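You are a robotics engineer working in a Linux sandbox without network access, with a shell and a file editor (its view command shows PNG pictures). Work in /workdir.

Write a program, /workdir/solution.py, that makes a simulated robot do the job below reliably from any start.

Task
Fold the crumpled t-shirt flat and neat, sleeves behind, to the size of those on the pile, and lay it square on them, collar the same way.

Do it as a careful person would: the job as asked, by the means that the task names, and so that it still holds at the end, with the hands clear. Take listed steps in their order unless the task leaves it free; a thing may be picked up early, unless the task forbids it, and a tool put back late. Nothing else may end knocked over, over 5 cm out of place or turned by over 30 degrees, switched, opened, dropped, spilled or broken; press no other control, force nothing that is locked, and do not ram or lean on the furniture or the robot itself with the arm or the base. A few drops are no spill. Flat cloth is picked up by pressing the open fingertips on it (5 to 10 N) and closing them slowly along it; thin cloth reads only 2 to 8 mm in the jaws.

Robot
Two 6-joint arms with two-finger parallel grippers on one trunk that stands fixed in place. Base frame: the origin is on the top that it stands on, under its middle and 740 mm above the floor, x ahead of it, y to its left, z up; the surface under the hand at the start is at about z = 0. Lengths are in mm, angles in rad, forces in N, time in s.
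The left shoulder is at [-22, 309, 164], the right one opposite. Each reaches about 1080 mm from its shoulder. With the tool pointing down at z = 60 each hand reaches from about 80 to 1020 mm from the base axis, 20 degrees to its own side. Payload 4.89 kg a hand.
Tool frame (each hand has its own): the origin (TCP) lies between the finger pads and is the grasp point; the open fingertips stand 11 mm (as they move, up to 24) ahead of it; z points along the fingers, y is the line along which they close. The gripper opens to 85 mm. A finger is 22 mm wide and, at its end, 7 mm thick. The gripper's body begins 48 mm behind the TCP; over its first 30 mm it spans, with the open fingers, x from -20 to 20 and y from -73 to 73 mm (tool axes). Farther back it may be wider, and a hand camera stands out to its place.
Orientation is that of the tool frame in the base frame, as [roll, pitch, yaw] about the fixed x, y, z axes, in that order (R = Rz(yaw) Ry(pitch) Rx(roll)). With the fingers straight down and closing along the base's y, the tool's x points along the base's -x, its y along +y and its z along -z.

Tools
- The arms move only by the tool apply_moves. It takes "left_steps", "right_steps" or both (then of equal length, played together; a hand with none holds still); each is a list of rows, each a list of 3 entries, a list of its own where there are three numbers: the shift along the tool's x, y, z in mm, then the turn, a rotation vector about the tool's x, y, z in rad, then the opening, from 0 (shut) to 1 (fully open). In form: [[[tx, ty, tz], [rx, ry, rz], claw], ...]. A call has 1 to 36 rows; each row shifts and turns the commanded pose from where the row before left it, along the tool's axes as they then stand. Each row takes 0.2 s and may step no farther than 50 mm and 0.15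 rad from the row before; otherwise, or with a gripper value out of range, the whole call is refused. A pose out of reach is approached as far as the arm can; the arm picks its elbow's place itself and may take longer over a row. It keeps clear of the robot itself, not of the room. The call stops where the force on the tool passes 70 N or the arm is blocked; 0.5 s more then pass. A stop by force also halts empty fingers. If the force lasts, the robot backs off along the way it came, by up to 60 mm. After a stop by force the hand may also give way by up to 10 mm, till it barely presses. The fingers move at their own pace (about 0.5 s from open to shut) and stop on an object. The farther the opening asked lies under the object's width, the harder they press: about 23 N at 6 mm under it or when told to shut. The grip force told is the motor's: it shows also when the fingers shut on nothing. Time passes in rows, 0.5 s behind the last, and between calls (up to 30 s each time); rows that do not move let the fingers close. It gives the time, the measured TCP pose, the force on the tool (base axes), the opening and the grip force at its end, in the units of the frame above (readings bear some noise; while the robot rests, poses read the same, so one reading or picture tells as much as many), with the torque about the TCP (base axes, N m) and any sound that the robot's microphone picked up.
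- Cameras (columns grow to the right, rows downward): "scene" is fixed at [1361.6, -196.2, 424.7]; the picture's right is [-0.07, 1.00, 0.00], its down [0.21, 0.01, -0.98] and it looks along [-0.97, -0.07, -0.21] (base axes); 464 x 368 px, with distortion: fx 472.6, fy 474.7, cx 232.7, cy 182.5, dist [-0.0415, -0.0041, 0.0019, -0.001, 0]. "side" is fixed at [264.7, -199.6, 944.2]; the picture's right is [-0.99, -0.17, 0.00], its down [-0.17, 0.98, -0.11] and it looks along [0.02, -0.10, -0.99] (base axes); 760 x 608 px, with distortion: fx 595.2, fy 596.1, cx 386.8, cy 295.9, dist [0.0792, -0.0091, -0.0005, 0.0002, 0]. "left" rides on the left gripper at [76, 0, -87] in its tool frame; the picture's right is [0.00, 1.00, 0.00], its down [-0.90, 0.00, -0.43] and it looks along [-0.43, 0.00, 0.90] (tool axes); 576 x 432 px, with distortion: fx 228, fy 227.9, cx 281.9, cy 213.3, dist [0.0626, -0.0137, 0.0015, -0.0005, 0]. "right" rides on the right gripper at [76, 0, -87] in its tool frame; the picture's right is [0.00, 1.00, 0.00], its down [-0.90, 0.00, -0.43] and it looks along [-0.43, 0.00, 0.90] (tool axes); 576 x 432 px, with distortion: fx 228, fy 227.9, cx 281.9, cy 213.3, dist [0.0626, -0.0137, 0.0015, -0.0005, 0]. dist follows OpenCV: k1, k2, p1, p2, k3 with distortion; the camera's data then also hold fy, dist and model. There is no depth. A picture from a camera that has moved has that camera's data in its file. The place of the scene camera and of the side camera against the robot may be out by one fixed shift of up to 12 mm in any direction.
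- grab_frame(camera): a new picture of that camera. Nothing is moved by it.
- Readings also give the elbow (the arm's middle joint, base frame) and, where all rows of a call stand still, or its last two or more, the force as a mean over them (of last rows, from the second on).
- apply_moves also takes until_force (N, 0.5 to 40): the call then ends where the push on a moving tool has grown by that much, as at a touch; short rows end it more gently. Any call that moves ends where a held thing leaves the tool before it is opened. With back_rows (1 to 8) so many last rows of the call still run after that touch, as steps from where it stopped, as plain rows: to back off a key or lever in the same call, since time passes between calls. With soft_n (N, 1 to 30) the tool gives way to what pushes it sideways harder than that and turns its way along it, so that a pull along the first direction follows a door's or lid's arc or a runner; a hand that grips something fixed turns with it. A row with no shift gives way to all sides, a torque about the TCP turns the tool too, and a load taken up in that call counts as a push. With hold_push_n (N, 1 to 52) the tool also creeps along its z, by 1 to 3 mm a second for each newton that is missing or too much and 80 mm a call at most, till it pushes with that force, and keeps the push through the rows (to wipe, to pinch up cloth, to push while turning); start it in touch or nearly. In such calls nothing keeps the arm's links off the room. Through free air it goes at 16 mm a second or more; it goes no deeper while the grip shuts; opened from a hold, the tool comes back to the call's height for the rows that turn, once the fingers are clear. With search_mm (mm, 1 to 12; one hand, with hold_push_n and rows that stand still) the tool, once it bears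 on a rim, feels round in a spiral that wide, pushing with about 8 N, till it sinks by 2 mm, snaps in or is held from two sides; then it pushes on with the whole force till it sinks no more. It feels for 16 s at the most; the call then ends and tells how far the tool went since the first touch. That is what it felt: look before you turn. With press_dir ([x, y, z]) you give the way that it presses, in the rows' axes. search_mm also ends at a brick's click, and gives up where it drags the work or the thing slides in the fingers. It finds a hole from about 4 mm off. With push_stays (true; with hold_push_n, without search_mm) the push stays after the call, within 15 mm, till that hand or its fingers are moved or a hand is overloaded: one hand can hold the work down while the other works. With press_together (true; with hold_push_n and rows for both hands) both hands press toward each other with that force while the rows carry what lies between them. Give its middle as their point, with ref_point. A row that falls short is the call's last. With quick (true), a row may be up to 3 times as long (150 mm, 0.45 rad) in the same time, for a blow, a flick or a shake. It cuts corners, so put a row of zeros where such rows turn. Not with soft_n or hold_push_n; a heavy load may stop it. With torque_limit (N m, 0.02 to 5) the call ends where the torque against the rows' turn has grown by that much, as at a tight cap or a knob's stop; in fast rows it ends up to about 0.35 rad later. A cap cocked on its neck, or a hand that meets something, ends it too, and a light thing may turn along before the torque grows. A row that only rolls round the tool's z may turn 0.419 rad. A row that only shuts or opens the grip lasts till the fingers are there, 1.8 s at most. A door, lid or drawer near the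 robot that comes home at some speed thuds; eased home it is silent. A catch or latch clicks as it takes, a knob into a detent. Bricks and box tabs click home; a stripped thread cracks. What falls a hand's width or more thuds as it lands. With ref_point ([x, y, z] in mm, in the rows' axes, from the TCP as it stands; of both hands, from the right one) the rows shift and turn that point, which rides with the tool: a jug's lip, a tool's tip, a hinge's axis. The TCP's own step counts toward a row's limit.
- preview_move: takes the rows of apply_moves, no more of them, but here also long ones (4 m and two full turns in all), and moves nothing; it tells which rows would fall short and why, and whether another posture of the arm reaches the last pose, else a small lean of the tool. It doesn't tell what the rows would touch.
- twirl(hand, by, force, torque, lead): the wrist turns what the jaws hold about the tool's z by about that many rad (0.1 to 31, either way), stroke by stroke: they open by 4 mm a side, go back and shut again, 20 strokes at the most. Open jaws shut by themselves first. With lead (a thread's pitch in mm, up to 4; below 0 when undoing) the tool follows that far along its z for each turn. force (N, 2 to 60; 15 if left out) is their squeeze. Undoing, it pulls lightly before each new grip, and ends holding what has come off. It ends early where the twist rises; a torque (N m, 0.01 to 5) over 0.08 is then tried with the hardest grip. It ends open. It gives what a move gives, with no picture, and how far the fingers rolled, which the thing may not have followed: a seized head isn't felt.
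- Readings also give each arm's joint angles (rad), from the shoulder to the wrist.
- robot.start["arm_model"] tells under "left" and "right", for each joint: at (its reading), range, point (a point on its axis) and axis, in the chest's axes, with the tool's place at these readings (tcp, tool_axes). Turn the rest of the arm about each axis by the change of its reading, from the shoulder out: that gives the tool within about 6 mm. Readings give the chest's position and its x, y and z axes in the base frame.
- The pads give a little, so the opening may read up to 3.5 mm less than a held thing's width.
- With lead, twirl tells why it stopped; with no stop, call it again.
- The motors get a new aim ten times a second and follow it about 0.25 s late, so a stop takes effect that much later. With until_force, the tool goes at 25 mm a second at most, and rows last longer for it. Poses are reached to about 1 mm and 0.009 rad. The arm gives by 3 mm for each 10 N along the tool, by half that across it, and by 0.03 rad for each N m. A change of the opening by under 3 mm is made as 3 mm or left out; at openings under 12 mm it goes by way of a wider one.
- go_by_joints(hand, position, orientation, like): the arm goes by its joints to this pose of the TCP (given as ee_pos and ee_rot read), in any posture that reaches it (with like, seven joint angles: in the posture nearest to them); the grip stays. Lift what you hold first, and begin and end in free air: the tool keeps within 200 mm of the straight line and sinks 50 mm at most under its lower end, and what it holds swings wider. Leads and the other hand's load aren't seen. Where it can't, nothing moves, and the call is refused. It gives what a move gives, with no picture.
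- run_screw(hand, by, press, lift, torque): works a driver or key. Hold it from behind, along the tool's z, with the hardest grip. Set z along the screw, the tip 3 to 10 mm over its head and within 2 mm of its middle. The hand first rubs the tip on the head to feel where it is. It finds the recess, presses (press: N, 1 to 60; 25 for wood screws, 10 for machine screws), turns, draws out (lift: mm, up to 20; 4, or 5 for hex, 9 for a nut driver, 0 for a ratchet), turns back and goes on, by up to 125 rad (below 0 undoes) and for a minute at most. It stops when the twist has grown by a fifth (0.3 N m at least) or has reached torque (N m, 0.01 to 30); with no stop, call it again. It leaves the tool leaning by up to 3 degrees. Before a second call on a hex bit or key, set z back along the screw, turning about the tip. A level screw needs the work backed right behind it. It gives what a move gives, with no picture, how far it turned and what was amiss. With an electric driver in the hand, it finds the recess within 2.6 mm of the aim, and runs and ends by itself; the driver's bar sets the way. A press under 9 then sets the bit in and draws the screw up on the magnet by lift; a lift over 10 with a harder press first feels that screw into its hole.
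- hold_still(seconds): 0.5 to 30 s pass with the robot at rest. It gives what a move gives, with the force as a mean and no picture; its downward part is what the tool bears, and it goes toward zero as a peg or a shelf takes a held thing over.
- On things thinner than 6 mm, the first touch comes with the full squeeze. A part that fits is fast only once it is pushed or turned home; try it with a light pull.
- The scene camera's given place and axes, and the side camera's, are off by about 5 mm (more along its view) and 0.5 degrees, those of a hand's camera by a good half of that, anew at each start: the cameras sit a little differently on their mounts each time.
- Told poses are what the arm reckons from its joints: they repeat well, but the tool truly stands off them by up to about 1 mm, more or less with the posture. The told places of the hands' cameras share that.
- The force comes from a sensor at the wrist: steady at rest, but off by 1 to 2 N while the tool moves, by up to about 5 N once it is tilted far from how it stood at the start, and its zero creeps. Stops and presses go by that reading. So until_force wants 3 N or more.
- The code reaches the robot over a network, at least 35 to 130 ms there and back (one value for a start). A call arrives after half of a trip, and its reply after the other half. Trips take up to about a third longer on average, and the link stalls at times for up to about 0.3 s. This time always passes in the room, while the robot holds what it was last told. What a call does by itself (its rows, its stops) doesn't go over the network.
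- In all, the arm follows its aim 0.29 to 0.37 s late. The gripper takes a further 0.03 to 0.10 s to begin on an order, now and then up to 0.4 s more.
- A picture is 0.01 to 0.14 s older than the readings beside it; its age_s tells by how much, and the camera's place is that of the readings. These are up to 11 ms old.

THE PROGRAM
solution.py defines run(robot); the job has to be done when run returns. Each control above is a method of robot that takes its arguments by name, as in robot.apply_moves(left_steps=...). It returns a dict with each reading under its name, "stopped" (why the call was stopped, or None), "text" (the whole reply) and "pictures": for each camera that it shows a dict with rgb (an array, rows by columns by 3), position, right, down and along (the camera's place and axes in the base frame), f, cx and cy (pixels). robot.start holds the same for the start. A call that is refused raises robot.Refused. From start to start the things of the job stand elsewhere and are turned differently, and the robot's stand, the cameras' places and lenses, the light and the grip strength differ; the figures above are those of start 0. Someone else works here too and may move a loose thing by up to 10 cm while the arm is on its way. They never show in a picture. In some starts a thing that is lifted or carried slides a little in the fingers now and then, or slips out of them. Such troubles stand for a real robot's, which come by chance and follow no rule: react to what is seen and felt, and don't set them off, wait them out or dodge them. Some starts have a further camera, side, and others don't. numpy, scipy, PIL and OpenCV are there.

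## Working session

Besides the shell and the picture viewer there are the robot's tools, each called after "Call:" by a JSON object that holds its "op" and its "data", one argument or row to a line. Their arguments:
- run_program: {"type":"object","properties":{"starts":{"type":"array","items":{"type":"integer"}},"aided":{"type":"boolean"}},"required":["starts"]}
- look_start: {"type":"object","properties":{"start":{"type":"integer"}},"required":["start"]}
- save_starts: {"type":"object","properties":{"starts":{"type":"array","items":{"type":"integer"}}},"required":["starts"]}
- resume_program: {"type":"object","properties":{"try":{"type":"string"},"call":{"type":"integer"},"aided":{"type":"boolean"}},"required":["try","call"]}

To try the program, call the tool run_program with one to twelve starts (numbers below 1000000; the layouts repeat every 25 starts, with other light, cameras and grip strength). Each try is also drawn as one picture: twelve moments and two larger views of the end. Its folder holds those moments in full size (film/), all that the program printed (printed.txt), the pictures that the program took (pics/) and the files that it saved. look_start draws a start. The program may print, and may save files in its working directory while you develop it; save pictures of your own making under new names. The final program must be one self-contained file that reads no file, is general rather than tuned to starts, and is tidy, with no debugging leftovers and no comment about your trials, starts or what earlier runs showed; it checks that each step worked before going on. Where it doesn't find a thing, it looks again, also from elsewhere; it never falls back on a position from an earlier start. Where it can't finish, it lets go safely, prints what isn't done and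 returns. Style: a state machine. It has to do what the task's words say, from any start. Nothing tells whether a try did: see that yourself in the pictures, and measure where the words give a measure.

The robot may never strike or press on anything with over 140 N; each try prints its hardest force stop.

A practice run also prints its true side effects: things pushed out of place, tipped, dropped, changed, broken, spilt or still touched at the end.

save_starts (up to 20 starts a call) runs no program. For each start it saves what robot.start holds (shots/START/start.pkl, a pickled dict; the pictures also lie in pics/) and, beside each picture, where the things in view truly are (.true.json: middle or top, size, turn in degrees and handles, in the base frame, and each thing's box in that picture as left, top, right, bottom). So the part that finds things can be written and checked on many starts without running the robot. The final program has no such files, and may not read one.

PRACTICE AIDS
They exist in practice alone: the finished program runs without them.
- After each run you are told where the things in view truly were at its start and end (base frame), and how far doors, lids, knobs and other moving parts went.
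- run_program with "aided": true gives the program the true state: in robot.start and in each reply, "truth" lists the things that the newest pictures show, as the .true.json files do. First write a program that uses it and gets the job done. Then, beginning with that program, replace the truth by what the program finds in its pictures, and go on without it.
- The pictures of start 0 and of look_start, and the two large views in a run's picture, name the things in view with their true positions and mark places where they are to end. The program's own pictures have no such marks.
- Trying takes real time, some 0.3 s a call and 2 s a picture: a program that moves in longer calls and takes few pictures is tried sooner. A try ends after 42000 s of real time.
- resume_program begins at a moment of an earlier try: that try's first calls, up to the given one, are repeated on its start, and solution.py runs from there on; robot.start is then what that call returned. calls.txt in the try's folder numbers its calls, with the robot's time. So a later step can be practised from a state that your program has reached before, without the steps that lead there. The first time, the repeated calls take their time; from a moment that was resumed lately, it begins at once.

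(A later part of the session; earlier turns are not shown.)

```bash
cd /workdir; cat src/job.py
```

```text
# ---------------------------------------------------------------- the job

class GiveUp(Exception):
    """The job cannot be finished."""


class Job:
    """A state machine: each state does one step, checks it and returns the next state.

    The shirt is hung from two grips and dragged in over the table's edge, each time by better grips: two far-apart
    tips, the shoulders, the hem, and last the line of the cross fold, which leaves it doubled with the chest on top.
    Then it is hung from the line of one side fold and laid on the pile to and fro, so that both sides go under."""
    LOOKOUT = {"left": (300, -80, 560), "right": (330, -580, 560)}
    ASIDE = {"left": (420, 300, 450), "right": (430, -620, 330)}
    ROPE = {"left": [(440, -200, 860), (430, -145, 760), (330, 70, 510), (315, 80, 420)],
            "right": [(440, -150, 860), (430, -200, 760), (405, -480, 490), (405, -500, 420)]}
    BY_ROPE = {"left": (380, -60, 500), "right": (380, -470, 500)}
    OPENING, WIDE_OPENING, PRESS = 0.42, 0.66, 7.0
    TWO_LAYERS, FOUR_LAYERS = 2.55, 4.6
    EDGE_IN, SIDE_IN, IN_JAWS = 21.0, 19.0, 20.0
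    # The fingertips' way over the pile: (across it, from its middle away from the work place; above its top).
    TO_AND_FRO = ((-314, 545), (-274, 452), (-94, 302), (86, 262), (201, 257), (186, 217), (96, 200), (11, 115), (-54, 58), (-116, 22))
    MOST_STEPS, MOST_TIME = 80, 780.0

    def __init__(self, robot):
        self.rig = Rig(robot)
        self.left, self.right = self.rig["left"], self.rig["right"]
        self.edge = self.pile_patch = self.pile = self.pile_top = None
        self.sight = self.lay = self.doubled = None
        self.poses = self.span = self.held = self.line = self.grip_depths = None
        self.drawer, self.turned_over, self.missed = "right", False, []

    def run(self, state=None):
        state = state or self.find_pile
        for _ in range(self.MOST_STEPS):
            try:
                state = state()
            except Stopped:
                state = self.recover
            if state is None:
                return
        raise GiveUp("it took too many attempts")

    # ---- looking

    def go(self, places, yaw=0.0):
        """Lifts empty hands and takes them to places, by a way round where they would meet."""
        paths = {}
        for hand, place in places.items():
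            arm = self.rig[hand]
            here, goal = arm.pose[:3], arm.at(place[:3], place[3] if len(place) > 3 else yaw)
            clear = np.r_[here[:2] + 0.3 * (goal[:2] - here[:2]), max(here[2], min(goal[2], 200))]
            lifted = arm.at(here + 75 * UP, prefer=arm.pose[4:])
            paths[hand] = [lifted, lifted, arm.at(clear), goal] if here[2] < 180 else [goal]
        plans = [paths]
        if len(paths) == 2:
            first = {hand: path[:-2] for hand, path in paths.items()}
            wide = {hand: first[hand] + [self.outward(hand), path[-1]] for hand, path in paths.items()}
            plans += [wide] + [{**paths, hand: wide[hand]} for hand in HANDS]
            plans += [{**wide, hand: (first[hand] or [self.rig[hand].pose]) * 2 + paths[hand]} for hand in HANDS]
        self.rig.move(self.roomiest(plans), pace=95)

    def outward(self, hand):
        arm = self.rig[hand]
        return arm.at([max(arm.pose[0], 380), arm.pose[1] + 90 * arm.side, max(arm.pose[2], 200)])

    def roomiest(self, plans):
        rooms = []
        for plan in plans:
            rooms.append(self.rig.room(plan))
            if rooms[-1] > 35:
                break
        return plans[int(np.argmax(rooms))]

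    def views(self, places):
        self.go(places)
        return [self.rig.picture(hand) for hand in places]

    def folded_patches(self, plan):
        """The blue patches that look like a folded shirt, the squarest first."""
        found = []
        for patch in patches(plan.blue & (plan.xy[..., 0] < self.edge + 25), 60000):
            lengths = cv2.minAreaRect(rim(patch))[1]
            found.append((patch.sum() / (lengths[0] * lengths[1]), max(lengths) / min(lengths), patch))
        return [patch for fill, aspect, patch in sorted(found, key=lambda f: -f[0]) if fill > 0.86 and aspect < 1.7]

    def see_shirt(self, views, z, between=(-math.inf, math.inf)):
        """What lies on the table beside the pile, taken to be at some height."""
        plan = Plan(views, z)
        was = plan.xy[self.pile_patch > 0].mean(0)
        for patch in self.folded_patches(plan):
            if dist(plan.xy[patch > 0].mean(0), was) < 150 and abs(patch.sum() / self.pile_patch.sum() - 1) < 0.12:
                self.pile_patch = patch
        beyond = plan.xy[..., 0] - self.edge
        on_table = (beyond < -16) | ((beyond < 6) & ((plan.blue > 0) | (plan.colour[..., 1] > 0.78)))
        known = plan.seen & on_table & (cv2.dilate(self.pile_patch, disc(6)) == 0)
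        known &= (plan.xy[..., 1] > between[0]) & (plan.xy[..., 1] < between[1])
        found = patches(plan.blue & known, 3000)
        self.sight = Sight(plan, found[0], known.astype(np.uint8)) if found else None
        return self.sight is not None and len(self.sight.border) > 20

    def measure_pile(self):
        """Feels for the pile's height and takes its outline from above."""
        middle = Plan([]).xy[self.pile_patch > 0].mean(0)
        if self.pile_top is None:
            spot = middle + [40, -30]
            self.go({"left": [*spot, 130]})
            try:
                self.rig.move({"left": [self.left.at([*spot, 100]), self.left.at([*spot, 20])]}, pace=[48, 10], until_force=3.0)
            except Stopped:
                pass
            self.pile_top = self.left.position[2] - 11
        plan = Plan(self.views({"left": [middle[0] + 20, middle[1] - 20, 530]}), 0.4 * self.pile_top)
        found = [patch for patch in self.folded_patches(plan) if dist(plan.xy[patch > 0].mean(0), middle) < 150]
        if found:
            self.pile = Packet(Sight(plan, found[0], plan.seen.astype(np.uint8)))
        return bool(found)

    def beside_pile(self, gap):
        """The y that lies so far from the pile's near side."""
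        return self.pile.middle[1] - self.pile.width / 2 - gap

    # ---- handling

    def pinch_pose(self, hand, place, yaw):
        return self.rig[hand].at([*place, 30.0], yaw, along=direction(yaw))

    def tip_pose(self, hand, place, inward):
        pose = self.pinch_pose(hand, place, wrap(inward + 1.0, math.pi) - 1.0)
        return pose if self.rig[hand].can_roll(pose) else self.pinch_pose(hand, place, pose[3] + math.pi * -np.sign(pose[3]))

    def poses_across(self, places):
        """Pinches for the left and the right hand that raise one ridge between two places."""
        return {hand: self.pinch_pose(hand, place, heading(places[1] - places[0])) for hand, place in zip(HANDS, places)}

    def approach(self, poses):
        """The ways down to some poses: straight, or in low from farther out where the arms would meet."""
        def ways(entry, lift):
            return {hand: [self.rig[hand].at(entry(pose), pose[3], prefer=pose[4:]), pose + [0, 0, lift, 0, 0, 0], pose]
                    for hand, pose in poses.items()}
        return self.roomiest([ways(lambda pose: pose[:3] + [0, 0, 130], 24), ways(lambda pose: [max(pose[0], 340), pose[1], 110], 50),
                              ways(lambda pose: pose[:3] + [90, 60, 100], 40)])

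    def pinch(self, poses, least=TWO_LAYERS, opening=OPENING, nudge=None):
        """Presses the open fingertips on the cloth and shuts them along it; again, further in, where they catch too little."""
        hands = list(poses)
        self.rig.move(self.approach(poses), pace=[95, 55, 12], opening=opening)
        for attempt in range(3):
            if attempt:
                opening += 0.06
                paths = {}
                for hand in hands:
                    pose = self.rig[hand].pose
                    place = pose[:2] + nudge[hand] if nudge else self.sight.inward(pose[:2], self.sight.depth(pose[:2])[0] + 6)[0]
                    deeper = np.r_[place, pose[2:]]
                    paths[hand] = [end + [0, 0, lift, 0, 0, 0] for end, lift in ((pose, 1), (pose, 2), (pose, 25), (deeper, 25), (deeper, 3))]
                self.rig.move(paths, pace=25, opening=opening)
            self.rig.fingers(hands, [opening] * 3 + [*np.linspace(opening, 0, round(opening / 0.09) + 1)], hold_push_n=self.PRESS + attempt)
            hands = [hand for hand in hands if self.rig[hand].width < least]
            if not hands:
                break
        missed = [pose for hand, pose in poses.items() if not self.rig[hand].holding]
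        self.missed = self.missed + missed if missed else []
        if missed:
            self.let_go(poses)
        return not missed

    def let_go(self, hands=HANDS):
        self.watch()
        self.rig.fingers(hands, [self.OPENING])

    def watch(self):
        pass

    def sweep(self, pairs, pace):
        self.rig.move(dict(zip(HANDS, zip(*pairs))), pace=pace)

    def abreast(self, x, y, z):
        """Poses for hands that hold the shirt along the table's edge, by the place midway between their fingertips."""
        poses = [arm.tips_at(np.array([x, y + arm.side * self.span / 2, z]), -QUARTER, along=(1, 0)) for arm in (self.left, self.right)]
        return [pose + [0, 0, 12 * abs(math.sin(pose[4])), 0, 0, 0] for pose in poses]

    def hang(self, y, z):
        """Lifts the shirt by both hands and hangs it beyond the table's edge."""
        hung = self.abreast(self.edge + 65, y, z)
        rise = [arm.at([*(0.75 * arm.pose[:2] + 0.25 * pose[:2]), max(arm.pose[2], 260)], 0.75 * arm.pose[3] - 0.25 * QUARTER)
                for arm, pose in zip((self.left, self.right), hung)]
        self.sweep([rise, hung], 75)

    def stretch(self, y, z, most):
        """Draws the hands apart until the cloth between them is taut."""
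        for _ in range(7):
            tension = (self.right.force - self.left.force)[1] / 2
            if 3.3 < tension < 11 or (tension < 11 and self.span > most - 5):
                return
            self.span += -36 if tension >= 11 else min(48 if tension < 2.3 else 26, most - self.span)
            self.sweep([self.abreast(self.edge + 65, y, z)], 48)

    def drag_in(self, x, y, z):
        """Lowers the hanging shirt beside the table and drags it in over the edge, to lie flat behind the hands."""
        way = (self.edge + 85, z - 80), (self.edge + 65, 44), (x + 90, 18), (x + 20, 12), (x, 11)
        self.sweep([self.abreast(ahead, y, height) for ahead, height in way], [70, 70, 50, 24, 10])

    # ---- choosing grips

    def can_pinch(self, hand, pose):
        """Whether a hand reaches a place on the table with both fingertips level, and has not missed there."""
        lean = pose[4:]
        return (pose[0] < self.edge - 18 and dist(pose, (0, 0)) > 170 and (pose[1] > -400 if hand == "left" else pose[1] < 160)
                and np.linalg.norm(lean) < 0.62 and abs(lean @ direction(pose[3] + QUARTER)) < 0.1
                and self.rig[hand].can_roll(pose) and all(dist(pose, place) > 15 for place in self.missed))

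    def choose_shoulders(self):
        """Picks a pinch on each shoulder, as near to the sleeve's seam as it lies open."""
        lay, seam = self.lay, 205
        points = [(u, Outline.top(u) + self.EDGE_IN + 2) for u in (seam, 175, 230, 143, 260, 300)]
        grips = [[grip for grip in (lay.grip(np.array([side * u, v])) for u, v in points) if grip] for side in (1, -1)]
        pairs = [sorted((one, other), key=lambda grip: -grip.place[1]) for one in grips[0] for other in grips[1]]
        for pair in sorted(pairs, key=lambda pair: sum(grip.cost + 0.3 * abs(abs(grip.point[0]) - seam) for grip in pair)):
            ridges = [lay.way(grip, (1, 0.3 * np.sign(grip.point[0]))) for grip in pair]
            self.poses = {hand: self.pinch_pose(hand, grip.place, wrap(ridge + QUARTER, math.pi) - QUARTER)
                          for hand, grip, ridge in zip(HANDS, pair, ridges)}
            self.span = dist(pair[0].point, pair[1].point) + 6
            if all(self.can_pinch(*entry) for entry in self.poses.items()) and self.rig.room(self.approach(self.poses)) > 25:
                return True
        return False

    def choose_tip(self):
        """Picks what sticks out most, best at the cloth's left end and for the hand that is to draw it out."""
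        sight = self.sight
        off = sight.rim - sight.middle
        for hand in sorted(HANDS, key=lambda hand: hand != self.drawer):
            for place in sight.rim[np.argsort(-np.linalg.norm(off, axis=1) - 150 * (off[:, 1] > 0))][::12]:
                self.poses = {hand: self.tip_pose(hand, *sight.inward(place, 26))}
                if self.can_pinch(hand, self.poses[hand]):
                    return
        raise GiveUp("the shirt lies out of reach")

    # ---- states: from a heap to a flat shirt

    def find_pile(self):
        for places in (self.LOOKOUT, {"left": (380, 200, 560), "right": (330, -760, 560)}):
            plan = Plan(self.views(places), 0.0)
            self.edge = plan.front_edge()
            found = self.folded_patches(plan)
            if found:
                self.pile_patch = found[0]
                break
        else:
            raise GiveUp("the pile was not found")
        if plan.xy[self.pile_patch > 0].mean(0)[1] < 100 or self.edge > 640:
            raise GiveUp("the pile or the table's free edge lies where both hands cannot work")
        return self.survey if self.measure_pile() else self.find_pile

    def survey(self):
        """Looks at the shirt: one that was laid out is taken by its shoulders, any other is drawn out anew.

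        It ends face up if the left hand has the wearer's right side; so the hand that draws it out goes by that."""
        if self.rig.time > self.MOST_TIME:
            raise GiveUp("it took too long")
        held, self.held, self.lay = self.held, None, None
        if not (self.see_shirt(self.views(self.LOOKOUT), 4.0 if held is not None else 15.0)
                or self.see_shirt(self.views({"left": (200, 0, 560), "right": (250, -780, 560)}), 15.0)):
            raise GiveUp("the shirt is not on the table")
        if held is not None:
            self.lay = lay = Lay(self.sight, held)
            if lay.misfit < 0.6:
                collar_ahead = np.subtract(*lay.chest([(0, 0), (0, 100)]))[0] > 0
                right_way = self.turned_over or self.sight.shows_front(lay.chest) == collar_ahead
                self.drawer, self.turned_over = "left" if right_way else "right", not right_way
                if right_way and self.choose_shoulders():
                    return self.take_shoulders
        self.choose_tip()
        return self.draw_out

    def draw_out(self):
        """Takes the shirt by one hand."""
        (hand, pose), = self.poses.items()
        self.go({**self.ASIDE, hand: [*pose[:2], 300]}, pose[3] / 2)
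        return self.lay_rope if self.pinch(self.poses, 2.0) else self.survey

    def holder(self):
        """The hand that holds the shirt, and the other."""
        return (self.left, self.right) if self.left.holding else (self.right, self.left)

    def lay_rope(self):
        """Hangs the shirt from one hand and lowers its tail, the part farthest from the grip, on the table."""
        arm, other = self.holder()
        high, *way = self.ROPE[arm.name]
        aside = other.at(self.ASIDE[other.name])
        self.rig.move({arm.name: [arm.at([*(arm.pose[:2] + high[:2]) / 2, max(arm.pose[2], 380)]), arm.at(high, -QUARTER)],
                       other.name: [aside]}, pace=80)
        self.rig.move({arm.name: [arm.at(place) for place in way], other.name: [aside, other.at(self.BY_ROPE[other.name], 0.0)]}, pace=60)
        return self.take_tail

    def take_tail(self):
        """Pinches that tail with the other hand."""
        arm, other = self.holder()
        head = arm.pose
        if not self.see_shirt([self.rig.picture(other.name)], 10.0, sorted(head[1] + other.side * np.array([20, 700]))):
            self.let_go()
            return self.survey
        sight = self.sight
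        place, inward = sight.inward(sight.rim[np.argmax(np.linalg.norm(sight.rim - head[:2], axis=1))], 17)
        if not self.pinch({other.name: self.tip_pose(other.name, np.minimum(place, (self.edge - 18, math.inf)), inward)}, 2.0):
            return self.recover
        self.span = min(dist(place, head) + head[2] - 100, 660)
        return self.spread

    def spread(self):
        """Pulls the shirt taut between those two grips and lays it on the table, folded once along that line."""
        self.hang(-350, 545)
        self.stretch(-350, 545, 800)
        self.drag_in(172, -100 - self.span / 2, 545)
        self.held = np.array([self.left.tips[:2], self.right.tips[:2]])
        self.let_go()
        return self.survey

    def take_shoulders(self):
        """Pinches both shoulders."""
        if self.pinch(self.poses):
            return self.show_hem
        self.held = self.lay.crease.world(self.lay.held)
        return self.survey

    def show_hem(self):
        """Hangs the shirt by its shoulders, draws all of it on to the table, and puts its top down short of the hem."""
        y = self.beside_pile(345)
        self.hang(y, 545)
        way = ((self.edge + 85, 465), (self.edge + 60, 230), (self.edge - 220, 200), (self.edge - 355, 350),
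               (self.edge - 357, 355), (self.edge - 360, 200), (self.edge - 320, 60))
        self.sweep([self.abreast(x, y, z) for x, z in way], [70, 70, 52, 40, 3, 50, 50])
        self.let_go()
        return self.take_hem

    def take_hem(self):
        """Checks that the hem lies open and pinches its two corners."""
        y = self.beside_pile(345)
        if not self.see_shirt(self.views({"left": (400, y + 200, 470), "right": (400, y - 200, 470)}), 2.0):
            return self.survey
        self.hem = hem = End(self.sight, math.pi, 75)
        places = hem.frame.world([(self.EDGE_IN, way * (hem.width / 2 - self.SIDE_IN)) for way in (1, -1)])
        if not hem.is_whole() or self.sight.depth(places).min() < 9 or places[:, 0].max() > self.edge - 18:
            return self.survey
        if not self.pinch(self.poses_across(places)):
            return self.take_hem if len(self.missed) < 3 else self.survey
        self.grip_depths = hem.frame.local([self.left.pose[:2], self.right.pose[:2]])[:, 0]
        self.span = max(dist(self.left.pose, self.right.pose), 2 * (Outline.HALF - self.SIDE_IN)) + 8
        return self.lay_by_hem

    def lay_by_hem(self):
        """Lays the shirt flat and face up, the hem nearest; its top stays hanging over the edge."""
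        y = self.beside_pile(275)
        self.hang(y, 545)
        self.drag_in(self.edge - 400, y, 545)
        return self.take_waist

    # ---- states: folding

    def take_waist(self):
        """Pinches both sides on the line of the cross fold: hand by hand, so that the shirt cannot slide off."""
        hem = [arm.tips[:2] - [depth + self.IN_JAWS, 0] for arm, depth in zip((self.left, self.right), self.grip_depths)]
        line = Frame(np.mean(hem, axis=0) + [Outline.LENGTH - self.pile.length, 0], np.subtract(*hem)[::-1] * [1, -1])
        self.let_go(["left"])
        seen = self.see_shirt(self.views({"left": (380, line.origin[1] + 60, 520)}), 2.0)
        self.sides = minus, plus = sides(self.sight, line, -70, 10) if seen else (math.nan, math.nan)
        if not abs(minus - plus - 2 * Outline.HALF) < 28:
            return self.recover
        poses = self.poses_across(line.world([(0, plus + self.SIDE_IN), (0, minus - self.SIDE_IN)]))
        if not self.pinch({"left": poses["left"]}, nudge={"left": (0, -5)}):
            return self.recover
        self.let_go(["right"])
        self.go({"right": [*poses["right"][:2], 160]}, poses["right"][3])
        if not self.pinch({"right": poses["right"]}, nudge={"right": (0, 5)}):
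            return self.recover
        self.span = dist(self.left.pose, self.right.pose) + 10
        return self.fold_across

    def fold_across(self):
        """Hangs the shirt from that line and lays it down doubled, the hem's half underneath."""
        y = self.beside_pile(400)
        self.hang(y, 430)
        self.drag_in(self.edge - 350, y, 430)
        self.let_go()
        return self.take_side

    def take_side(self):
        """Checks the doubled shirt, and pinches both its halves at the two ends of its left side's line of fold."""
        y = self.beside_pile(400)
        self.go({"left": self.ASIDE["left"], "right": (400, y - 220, 500)})
        self.measure_pile()
        self.go({"left": (370, y + 60, 530, -math.pi)})
        if not self.see_shirt([self.rig.picture("left")], 4.0):
            return self.survey
        self.doubled = doubled = Doubled(self.sight, self.pile.length)
        if not self.is_square(doubled):
            return self.survey
        if not self.sight.shows_front(doubled.places):
            self.drawer, self.turned_over = "right", True
            return self.survey
        across = -self.pile.width / 2 - 3
        hem_at = Outline.LENGTH - 2 * (Outline.LENGTH - doubled.length) + 8
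        far, near = doubled.places([(across, max(hem_at, Outline.top(across)) + 12), (across, doubled.length)])
        inward = unit(far - near)
        near += (self.EDGE_IN - doubled.fold.frame.local(near)[0, 0]) * inward
        poses = {"left": self.pinch_pose("left", far, heading(inward) - math.pi), "right": self.pinch_pose("right", near, heading(inward))}
        if not self.pinch(poses, self.FOUR_LAYERS, self.WIDE_OPENING, {"left": -9 * inward, "right": 5 * inward}):
            return self.take_side if len(self.missed) < 3 else self.survey
        far, near = self.left.pose[:2], self.right.pose[:2]
        self.line, self.span = Frame((far + near) / 2, far - near), dist(far, near) + 6
        self.from_fold = doubled.fold.frame.local(self.line.origin)[0, 0]
        return self.stack

    def is_square(self, doubled):
        return (doubled.fold.is_whole() and doubled.misfit < 5 and abs(doubled.length - self.pile.length) < 18
                and abs(doubled.skew) < 0.06 and abs(doubled.aside) < 20)

    def in_line(self, middle, turn, z):
        """Poses for hands that hold the shirt along a line of some heading, the left hand ahead on it."""
        return [arm.tips_at(np.r_[middle + arm.side * self.span / 2 * direction(turn), z], turn + roll, along)
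                for arm, roll, along in ((self.left, -math.pi, None), (self.right, 0.0, direction(turn + QUARTER)))]

    def stack(self):
        """Hangs the shirt from that line and turns it about; drags its lower side on to the pile, and lays the rest back over it."""
        pile, line, top = self.pile.frame, self.line, self.pile_top
        along = (self.pile.length + self.doubled.length) / 2 - self.from_fold
        way = [(pile.world([along, -across])[0], top + height) for across, height in self.TO_AND_FRO]
        first, last = heading(line.along), heading(pile.along) + math.pi
        lifted, (turned, high) = line.world([0, 50])[0], way[0]
        self.sweep([self.in_line(line.world([0, 20])[0], first, 90), self.in_line(line.world([0, 100])[0], first, 300), self.in_line(lifted, first, high)]
                   + [self.in_line(lifted + (turned - lifted) * part, first + (last - first) * part, high) for part in np.linspace(0, 1, 9)[1:]],
                   [35, 55, 60] + [40] * 8)
        self.watch()
        self.sweep([self.in_line(place, last, z) for place, z in way[1:]], [34] * (len(way) - 2) + [20])
        self.let_go()
        return self.inspect

    def inspect(self):
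        middle = self.pile.middle
        self.go({"left": [middle[0] + 20, middle[1] - 20, 530], "right": [470, -150, 330, QUARTER]})
        self.rig.picture("left")
        return None

    def recover(self):
        """After a slip, a stop or a failed step: a hand that still holds the shirt draws it out anew."""
        self.held = None
        if clearance(self.left.limbs(), self.right.limbs()) < 15:
            self.let_go()
            self.rig.move({hand: [arm.at(arm.pose[:3] + [0, 80 * arm.side, 0], prefer=arm.pose[4:])] for hand, arm in self.rig.arm.items()})
        arm, other = self.holder()
        self.let_go([other.name])
        if not arm.holding or len(self.missed) > 1:
            self.let_go()
            return self.survey
        self.go({other.name: self.ASIDE[other.name]})
        return self.lay_rope
```

```bash
cd /workdir; cat src/dev.py; cat src/e10.py; cat src/e9.py
```

```text
import pickle, time
class Enough(Exception): pass
class DevRobot:
    def __init__(s,robot):
        s.limit=1e9; s.r=robot; s.start=dict(robot.start); s.start.setdefault('chest position',[0,0,164]); s.start.setdefault('arm_model',{h:{'point':[[60,y,0]]} for h,y in zip(HANDS,(420,-420))}); s.Refused=robot.Refused; s.t0=time.time(); s.f=open('log.txt','w'); s.n=0; s.last=dict(robot.start); s.tag=''; s.calls=0
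    def log(s,*a): print(*a,file=s.f,flush=True)
    def shirt(s):
        t=[t for t in (s.last.get('truth') or []) if 'neck' in t]
        return t[0] if t else None
    def apply_moves(s,**kw):
        if s.last.get('time',0)>s.limit: raise Enough()
        rep=s.r.apply_moves(**kw); s.calls+=1
        s.last.update({k:v for k,v in rep.items() if k!='truth'})
        n=max(len(v) for k,v in kw.items() if k.endswith('steps'))
        f=lambda v:'['+' '.join('%.0f'%x for x in v)+']'
        g=lambda v:'['+' '.join('%.1f'%x for x in v)+']'
        s.log(f"#{s.calls} [{time.time()-s.t0:5.0f}] t={rep['time']} {s.tag} n={n} {'push' if 'hold_push_n' in kw else ''}",*[f"{h[0].upper()}{f(rep[h+'_ee_pos'])} w{rep[h+'_width']} F{g(rep[h+'_contact_force'])}" for h in HANDS], 'STOP '+rep['stopped'][:90] if rep['stopped'] else '')
        known=('time','left_','right_','chest','left joints','right joints','stops so far','stopped in','hardest press')
        extra=[l for l in rep['text'].split('\n') if l and not l.startswith(known)]
        if extra: s.log('     text:',' | '.join(extra)[:500])
        return rep
    def grab_frame(s,camera):
        rep=s.r.grab_frame(camera=camera); s.calls+=1
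        if rep.get('truth'): s.last['truth']=rep['truth']
        s.n+=1
        p=dict(rep['pictures'][camera]); p['state']={k:v for k,v in s.last.items() if k not in('pictures','text')}; p['camera']=camera
        p['png']=cv2.imencode('.png',np.asarray(p.pop('rgb')))[1]
        pickle.dump(p,open(f'p{s.n:03d}_{s.tag}_{camera}.pkl','wb'))
        t=s.shirt()
        s.log(f"#{s.calls} pic {s.n} {camera} {s.tag}",([[round(x) for x in c] for c in t['own_corners']+[t['neck']]],t['lies_open']) if t and rep.get('truth') else '')
        return rep
    def __getattr__(s,name):
        def call(**kw):
            s.calls+=1
            return getattr(s.r,name)(**kw)
        return call

def dev_top(plan,marks=(),label='',box=(0,620,-900,480),scale=1.0):
    im=np.clip(plan.colour*[215,208,190],0,255).astype('u1')
    i0,i1=[int((x-plan.LOW[0])/2) for x in box[:2]]; j0,j1=[int((y-plan.LOW[1])/2) for y in box[2:]]
    im=im[i0:i1,j0:j1][::-1,::-1,::-1].copy()
    def px(p): return (int(((box[3]-p[1])/2-0.5)*scale),int(((box[1]-p[0])/2-0.5)*scale))
    for x in range(-300,1000,100):
        for y in range(-1100,800,100): cv2.circle(im,px((x,y)),1,(0,0,255),-1)
    for m in marks:
        if isinstance(m[0],str):
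            cv2.circle(im,px(m[1]),3,m[2],1); cv2.putText(im,m[0],(px(m[1])[0]+4,px(m[1])[1]-3),0,0.4,m[2],1)
        else: cv2.polylines(im,[np.array([px(q) for q in m[0]])],True,m[1],1)
    cv2.putText(im,label,(4,14),0,0.45,(255,0,255),1)
    return im

STATES=('find_pile','survey','draw_out','lay_rope','take_tail','fetch','take_side','spread','fold_far_side','take_hem','fold_across','take_packet','stack','inspect','recover','look_again')
def instrument(job,r,limit=1e9):
    count=[0]
    def wrapped(name,f):
        def g():
            r.tag=name
            if r.last.get('time',0)>limit and name in('draw_out','take_side'): raise Enough()
            r.log('--',name,'at call',r.calls); sight,pile=job.sight,job.pile
            nxt=None
            try: nxt=f()
            finally:
              if job.sight is not None and job.sight is not sight:
                count[0]+=1; mk=[]; lab=f"{count[0]} t={r.last.get('time')} {name}>{getattr(nxt,'tag',None)}"
                t=r.shirt()
                if t: mk+=[(n,c,(0,255,255)) for n,c in zip(['HR','HL','SL','SR','N'],t['own_corners']+[t['neck']])]
                lay=job.lay
                if name=='survey' and lay:
                    O=FLAT.corners; O=np.concatenate([np.linspace(a,b,20) for a,b in zip(O,np.roll(O,-1,0))])
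                    mk.append(([lay.place(p) for p in O],(0,255,0)))
                    lab+=f' mis {lay.misfit:.2f} lw {lay.lies_lengthwise()} up {job.face_up}'
                    if lay.lies_lengthwise(): lab+=f' fr {lay.shows_front()} {lay.darkness*1000:.0f} cr {lay.creases().round()}'
                    r.log('   halves',lay.halves.round(2).tolist(),lay.crease.stretch,'ends',lay.ends().round().tolist(),'grips',getattr(nxt,'tag','')=='take_side' and [(g.point.round().tolist(),g.half,round(g.cost)) for g in job.grips])
                if getattr(nxt,'tag','')=='take_side': mk+=[(f'{q.point[0]:.0f},{q.point[1]:.0f}',q.place,(255,255,255)) for q in job.grips]
                if getattr(nxt,'tag','')=='draw_out': mk.append(('tip' if job.points is None else str(job.points[1].round()),list(job.poses.values())[0],(255,255,255)))
                if name in('take_hem','take_packet','look_at_strip','look_at_packet') and job.packet:
                    s=job.packet; lab+=f' w {s.width:.0f} l {s.length:.0f} bulge {s.bulge:.0f} mis {s.misfit:.1f} at {s.frame.world([s.length/2,0]).round()} {math.degrees(heading(s.frame.along)):.1f}'
                    mk.append((s.frame.world(Outline(s.width,s.length).corners[:,::-1]),(0,255,0)))
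                if job.pile: mk.append((job.pile.frame.world(Outline(job.pile.width,job.pile.length).corners[:,::-1]),(0,128,255)))
                r.log('  ',lab); cv2.imwrite(f'v{count[0]:02d}.jpg',dev_top(job.sight.plan,mk,lab))
              if job.pile is not pile:
                p=job.pile; r.log('   pile',p.frame.world([p.length/2,0]).round(),round(math.degrees(heading(p.frame.along)),1),round(p.width),round(p.length),'top',job.pile_top,'edge',job.edge)
            return nxt
        g.tag=name
        return g
    for name in STATES:
        if hasattr(job,name): setattr(job,name,wrapped(name,getattr(job,name)))
LAY={(309,-197):0,(304,-154):1,(289,-202):2,(281,-151):3,(270,-202):4,(284,-181):5,(298,-200):6,(241,-172):7,(286,-156):8,(326,-277):9,(274,-186):10,(296,-235):11,(338,-174):12,(284,-185):13,(244,-181):14,(261,-191):15,(275,-183):16,(286,-202):17,(322,-139):18,(305,-229):19,(340,-270):20,(293,-207):21,(346,-225):22,(314,-205):23,(260,-186):24}
def layout(r):
    if not r.shirt(): return -1
    c=r.shirt()['centre']; return LAY[min(LAY,key=lambda k:dist(k,c))]

def dev_setup(job,y=292):
    job.edge=550.; job.pile_top=38.
    p=Packet.__new__(Packet); p.frame=Frame((163,y),(1,0)); p.width,p.length=279.,363.; job.pile=p
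    plan=Plan([]); job.pile_patch=cv2.fillPoly(np.zeros(plan.seen.shape,np.uint8),[plan.pixels(p.frame.world(Outline(310,410).corners[:,::-1]-[20,0]))],1)

def run(robot):
    r=DevRobot(robot); r.log(time.ctime()); r.limit=290
    job=Job(r); k=layout(r)
    job.LEAN,job.WIPE,job.DROP=((0.4,45.,46.),(0.4,0.,42.),(0.55,48.,40.))[k%3]
    job.BOTH_ENDS=6.4
    r.log('layout',k,job.LEAN,job.WIPE,job.DROP)
    def watch():
        if r.tag in('fold_far_side','fold_across','stack'):
            for c in ('right','left','scene'): r.grab_frame(camera=c)
    job.watch=watch
    job.is_neat=lambda length: job.packet and abs(job.packet.width-job.pile.width)<45 and job.packet.bulge<45 and abs(job.packet.length-length)<45
    def inspect():
        x,y=job.pile.middle
        job.go({"left": [x+20,y-20,530], "right": [470,-150,330]})
        r.hold_still(seconds=1.0)
        for c in ('left','right','scene'): r.grab_frame(camera=c)
        r.log('FINAL',r.shirt())
    job.inspect=inspect
    instrument(job,r,limit=178)
    try: job.run()
    except (Enough,GiveUp) as e: r.log('END',repr(e))
    except Exception:
        import traceback; r.log(traceback.format_exc()); print('crash')
    r.log(time.ctime())

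def run(robot):
    r=DevRobot(robot); r.log(time.ctime()); r.limit=175
    job=Job(r); dev_setup(job,298); rig=job.rig
    for a in rig.arm.values(): a.opening=0.42
    job.sight=job.see_shirt([rig.picture('left')],12.0); job.packet=p=Packet(job.sight,np.array([0,-1.]))
    r.log('packet',p.width,p.length,p.frame.origin,p.frame.along)
    def hanging():
        for c in ('right','left','scene'): r.grab_frame(camera=c)
    job.hanging=hanging
    def inspect():
        x,y=job.pile.frame.world([job.pile.length/2,0])[0]
        job.go({"left": [x+20,y-20,530], "right": [420,-120,250]})
        for c in ('left','scene'): r.grab_frame(camera=c)
        t=r.shirt(); r.log('FINAL',t)
    job.inspect=inspect
    job.recover=lambda: None
    instrument(job,r)
    try: job.run(job.turn_packet)
    except (Enough,GiveUp) as e: r.log('END',repr(e))
    except Exception:
        import traceback; r.log(traceback.format_exc()); print('crash')
    r.log(time.ctime())
```

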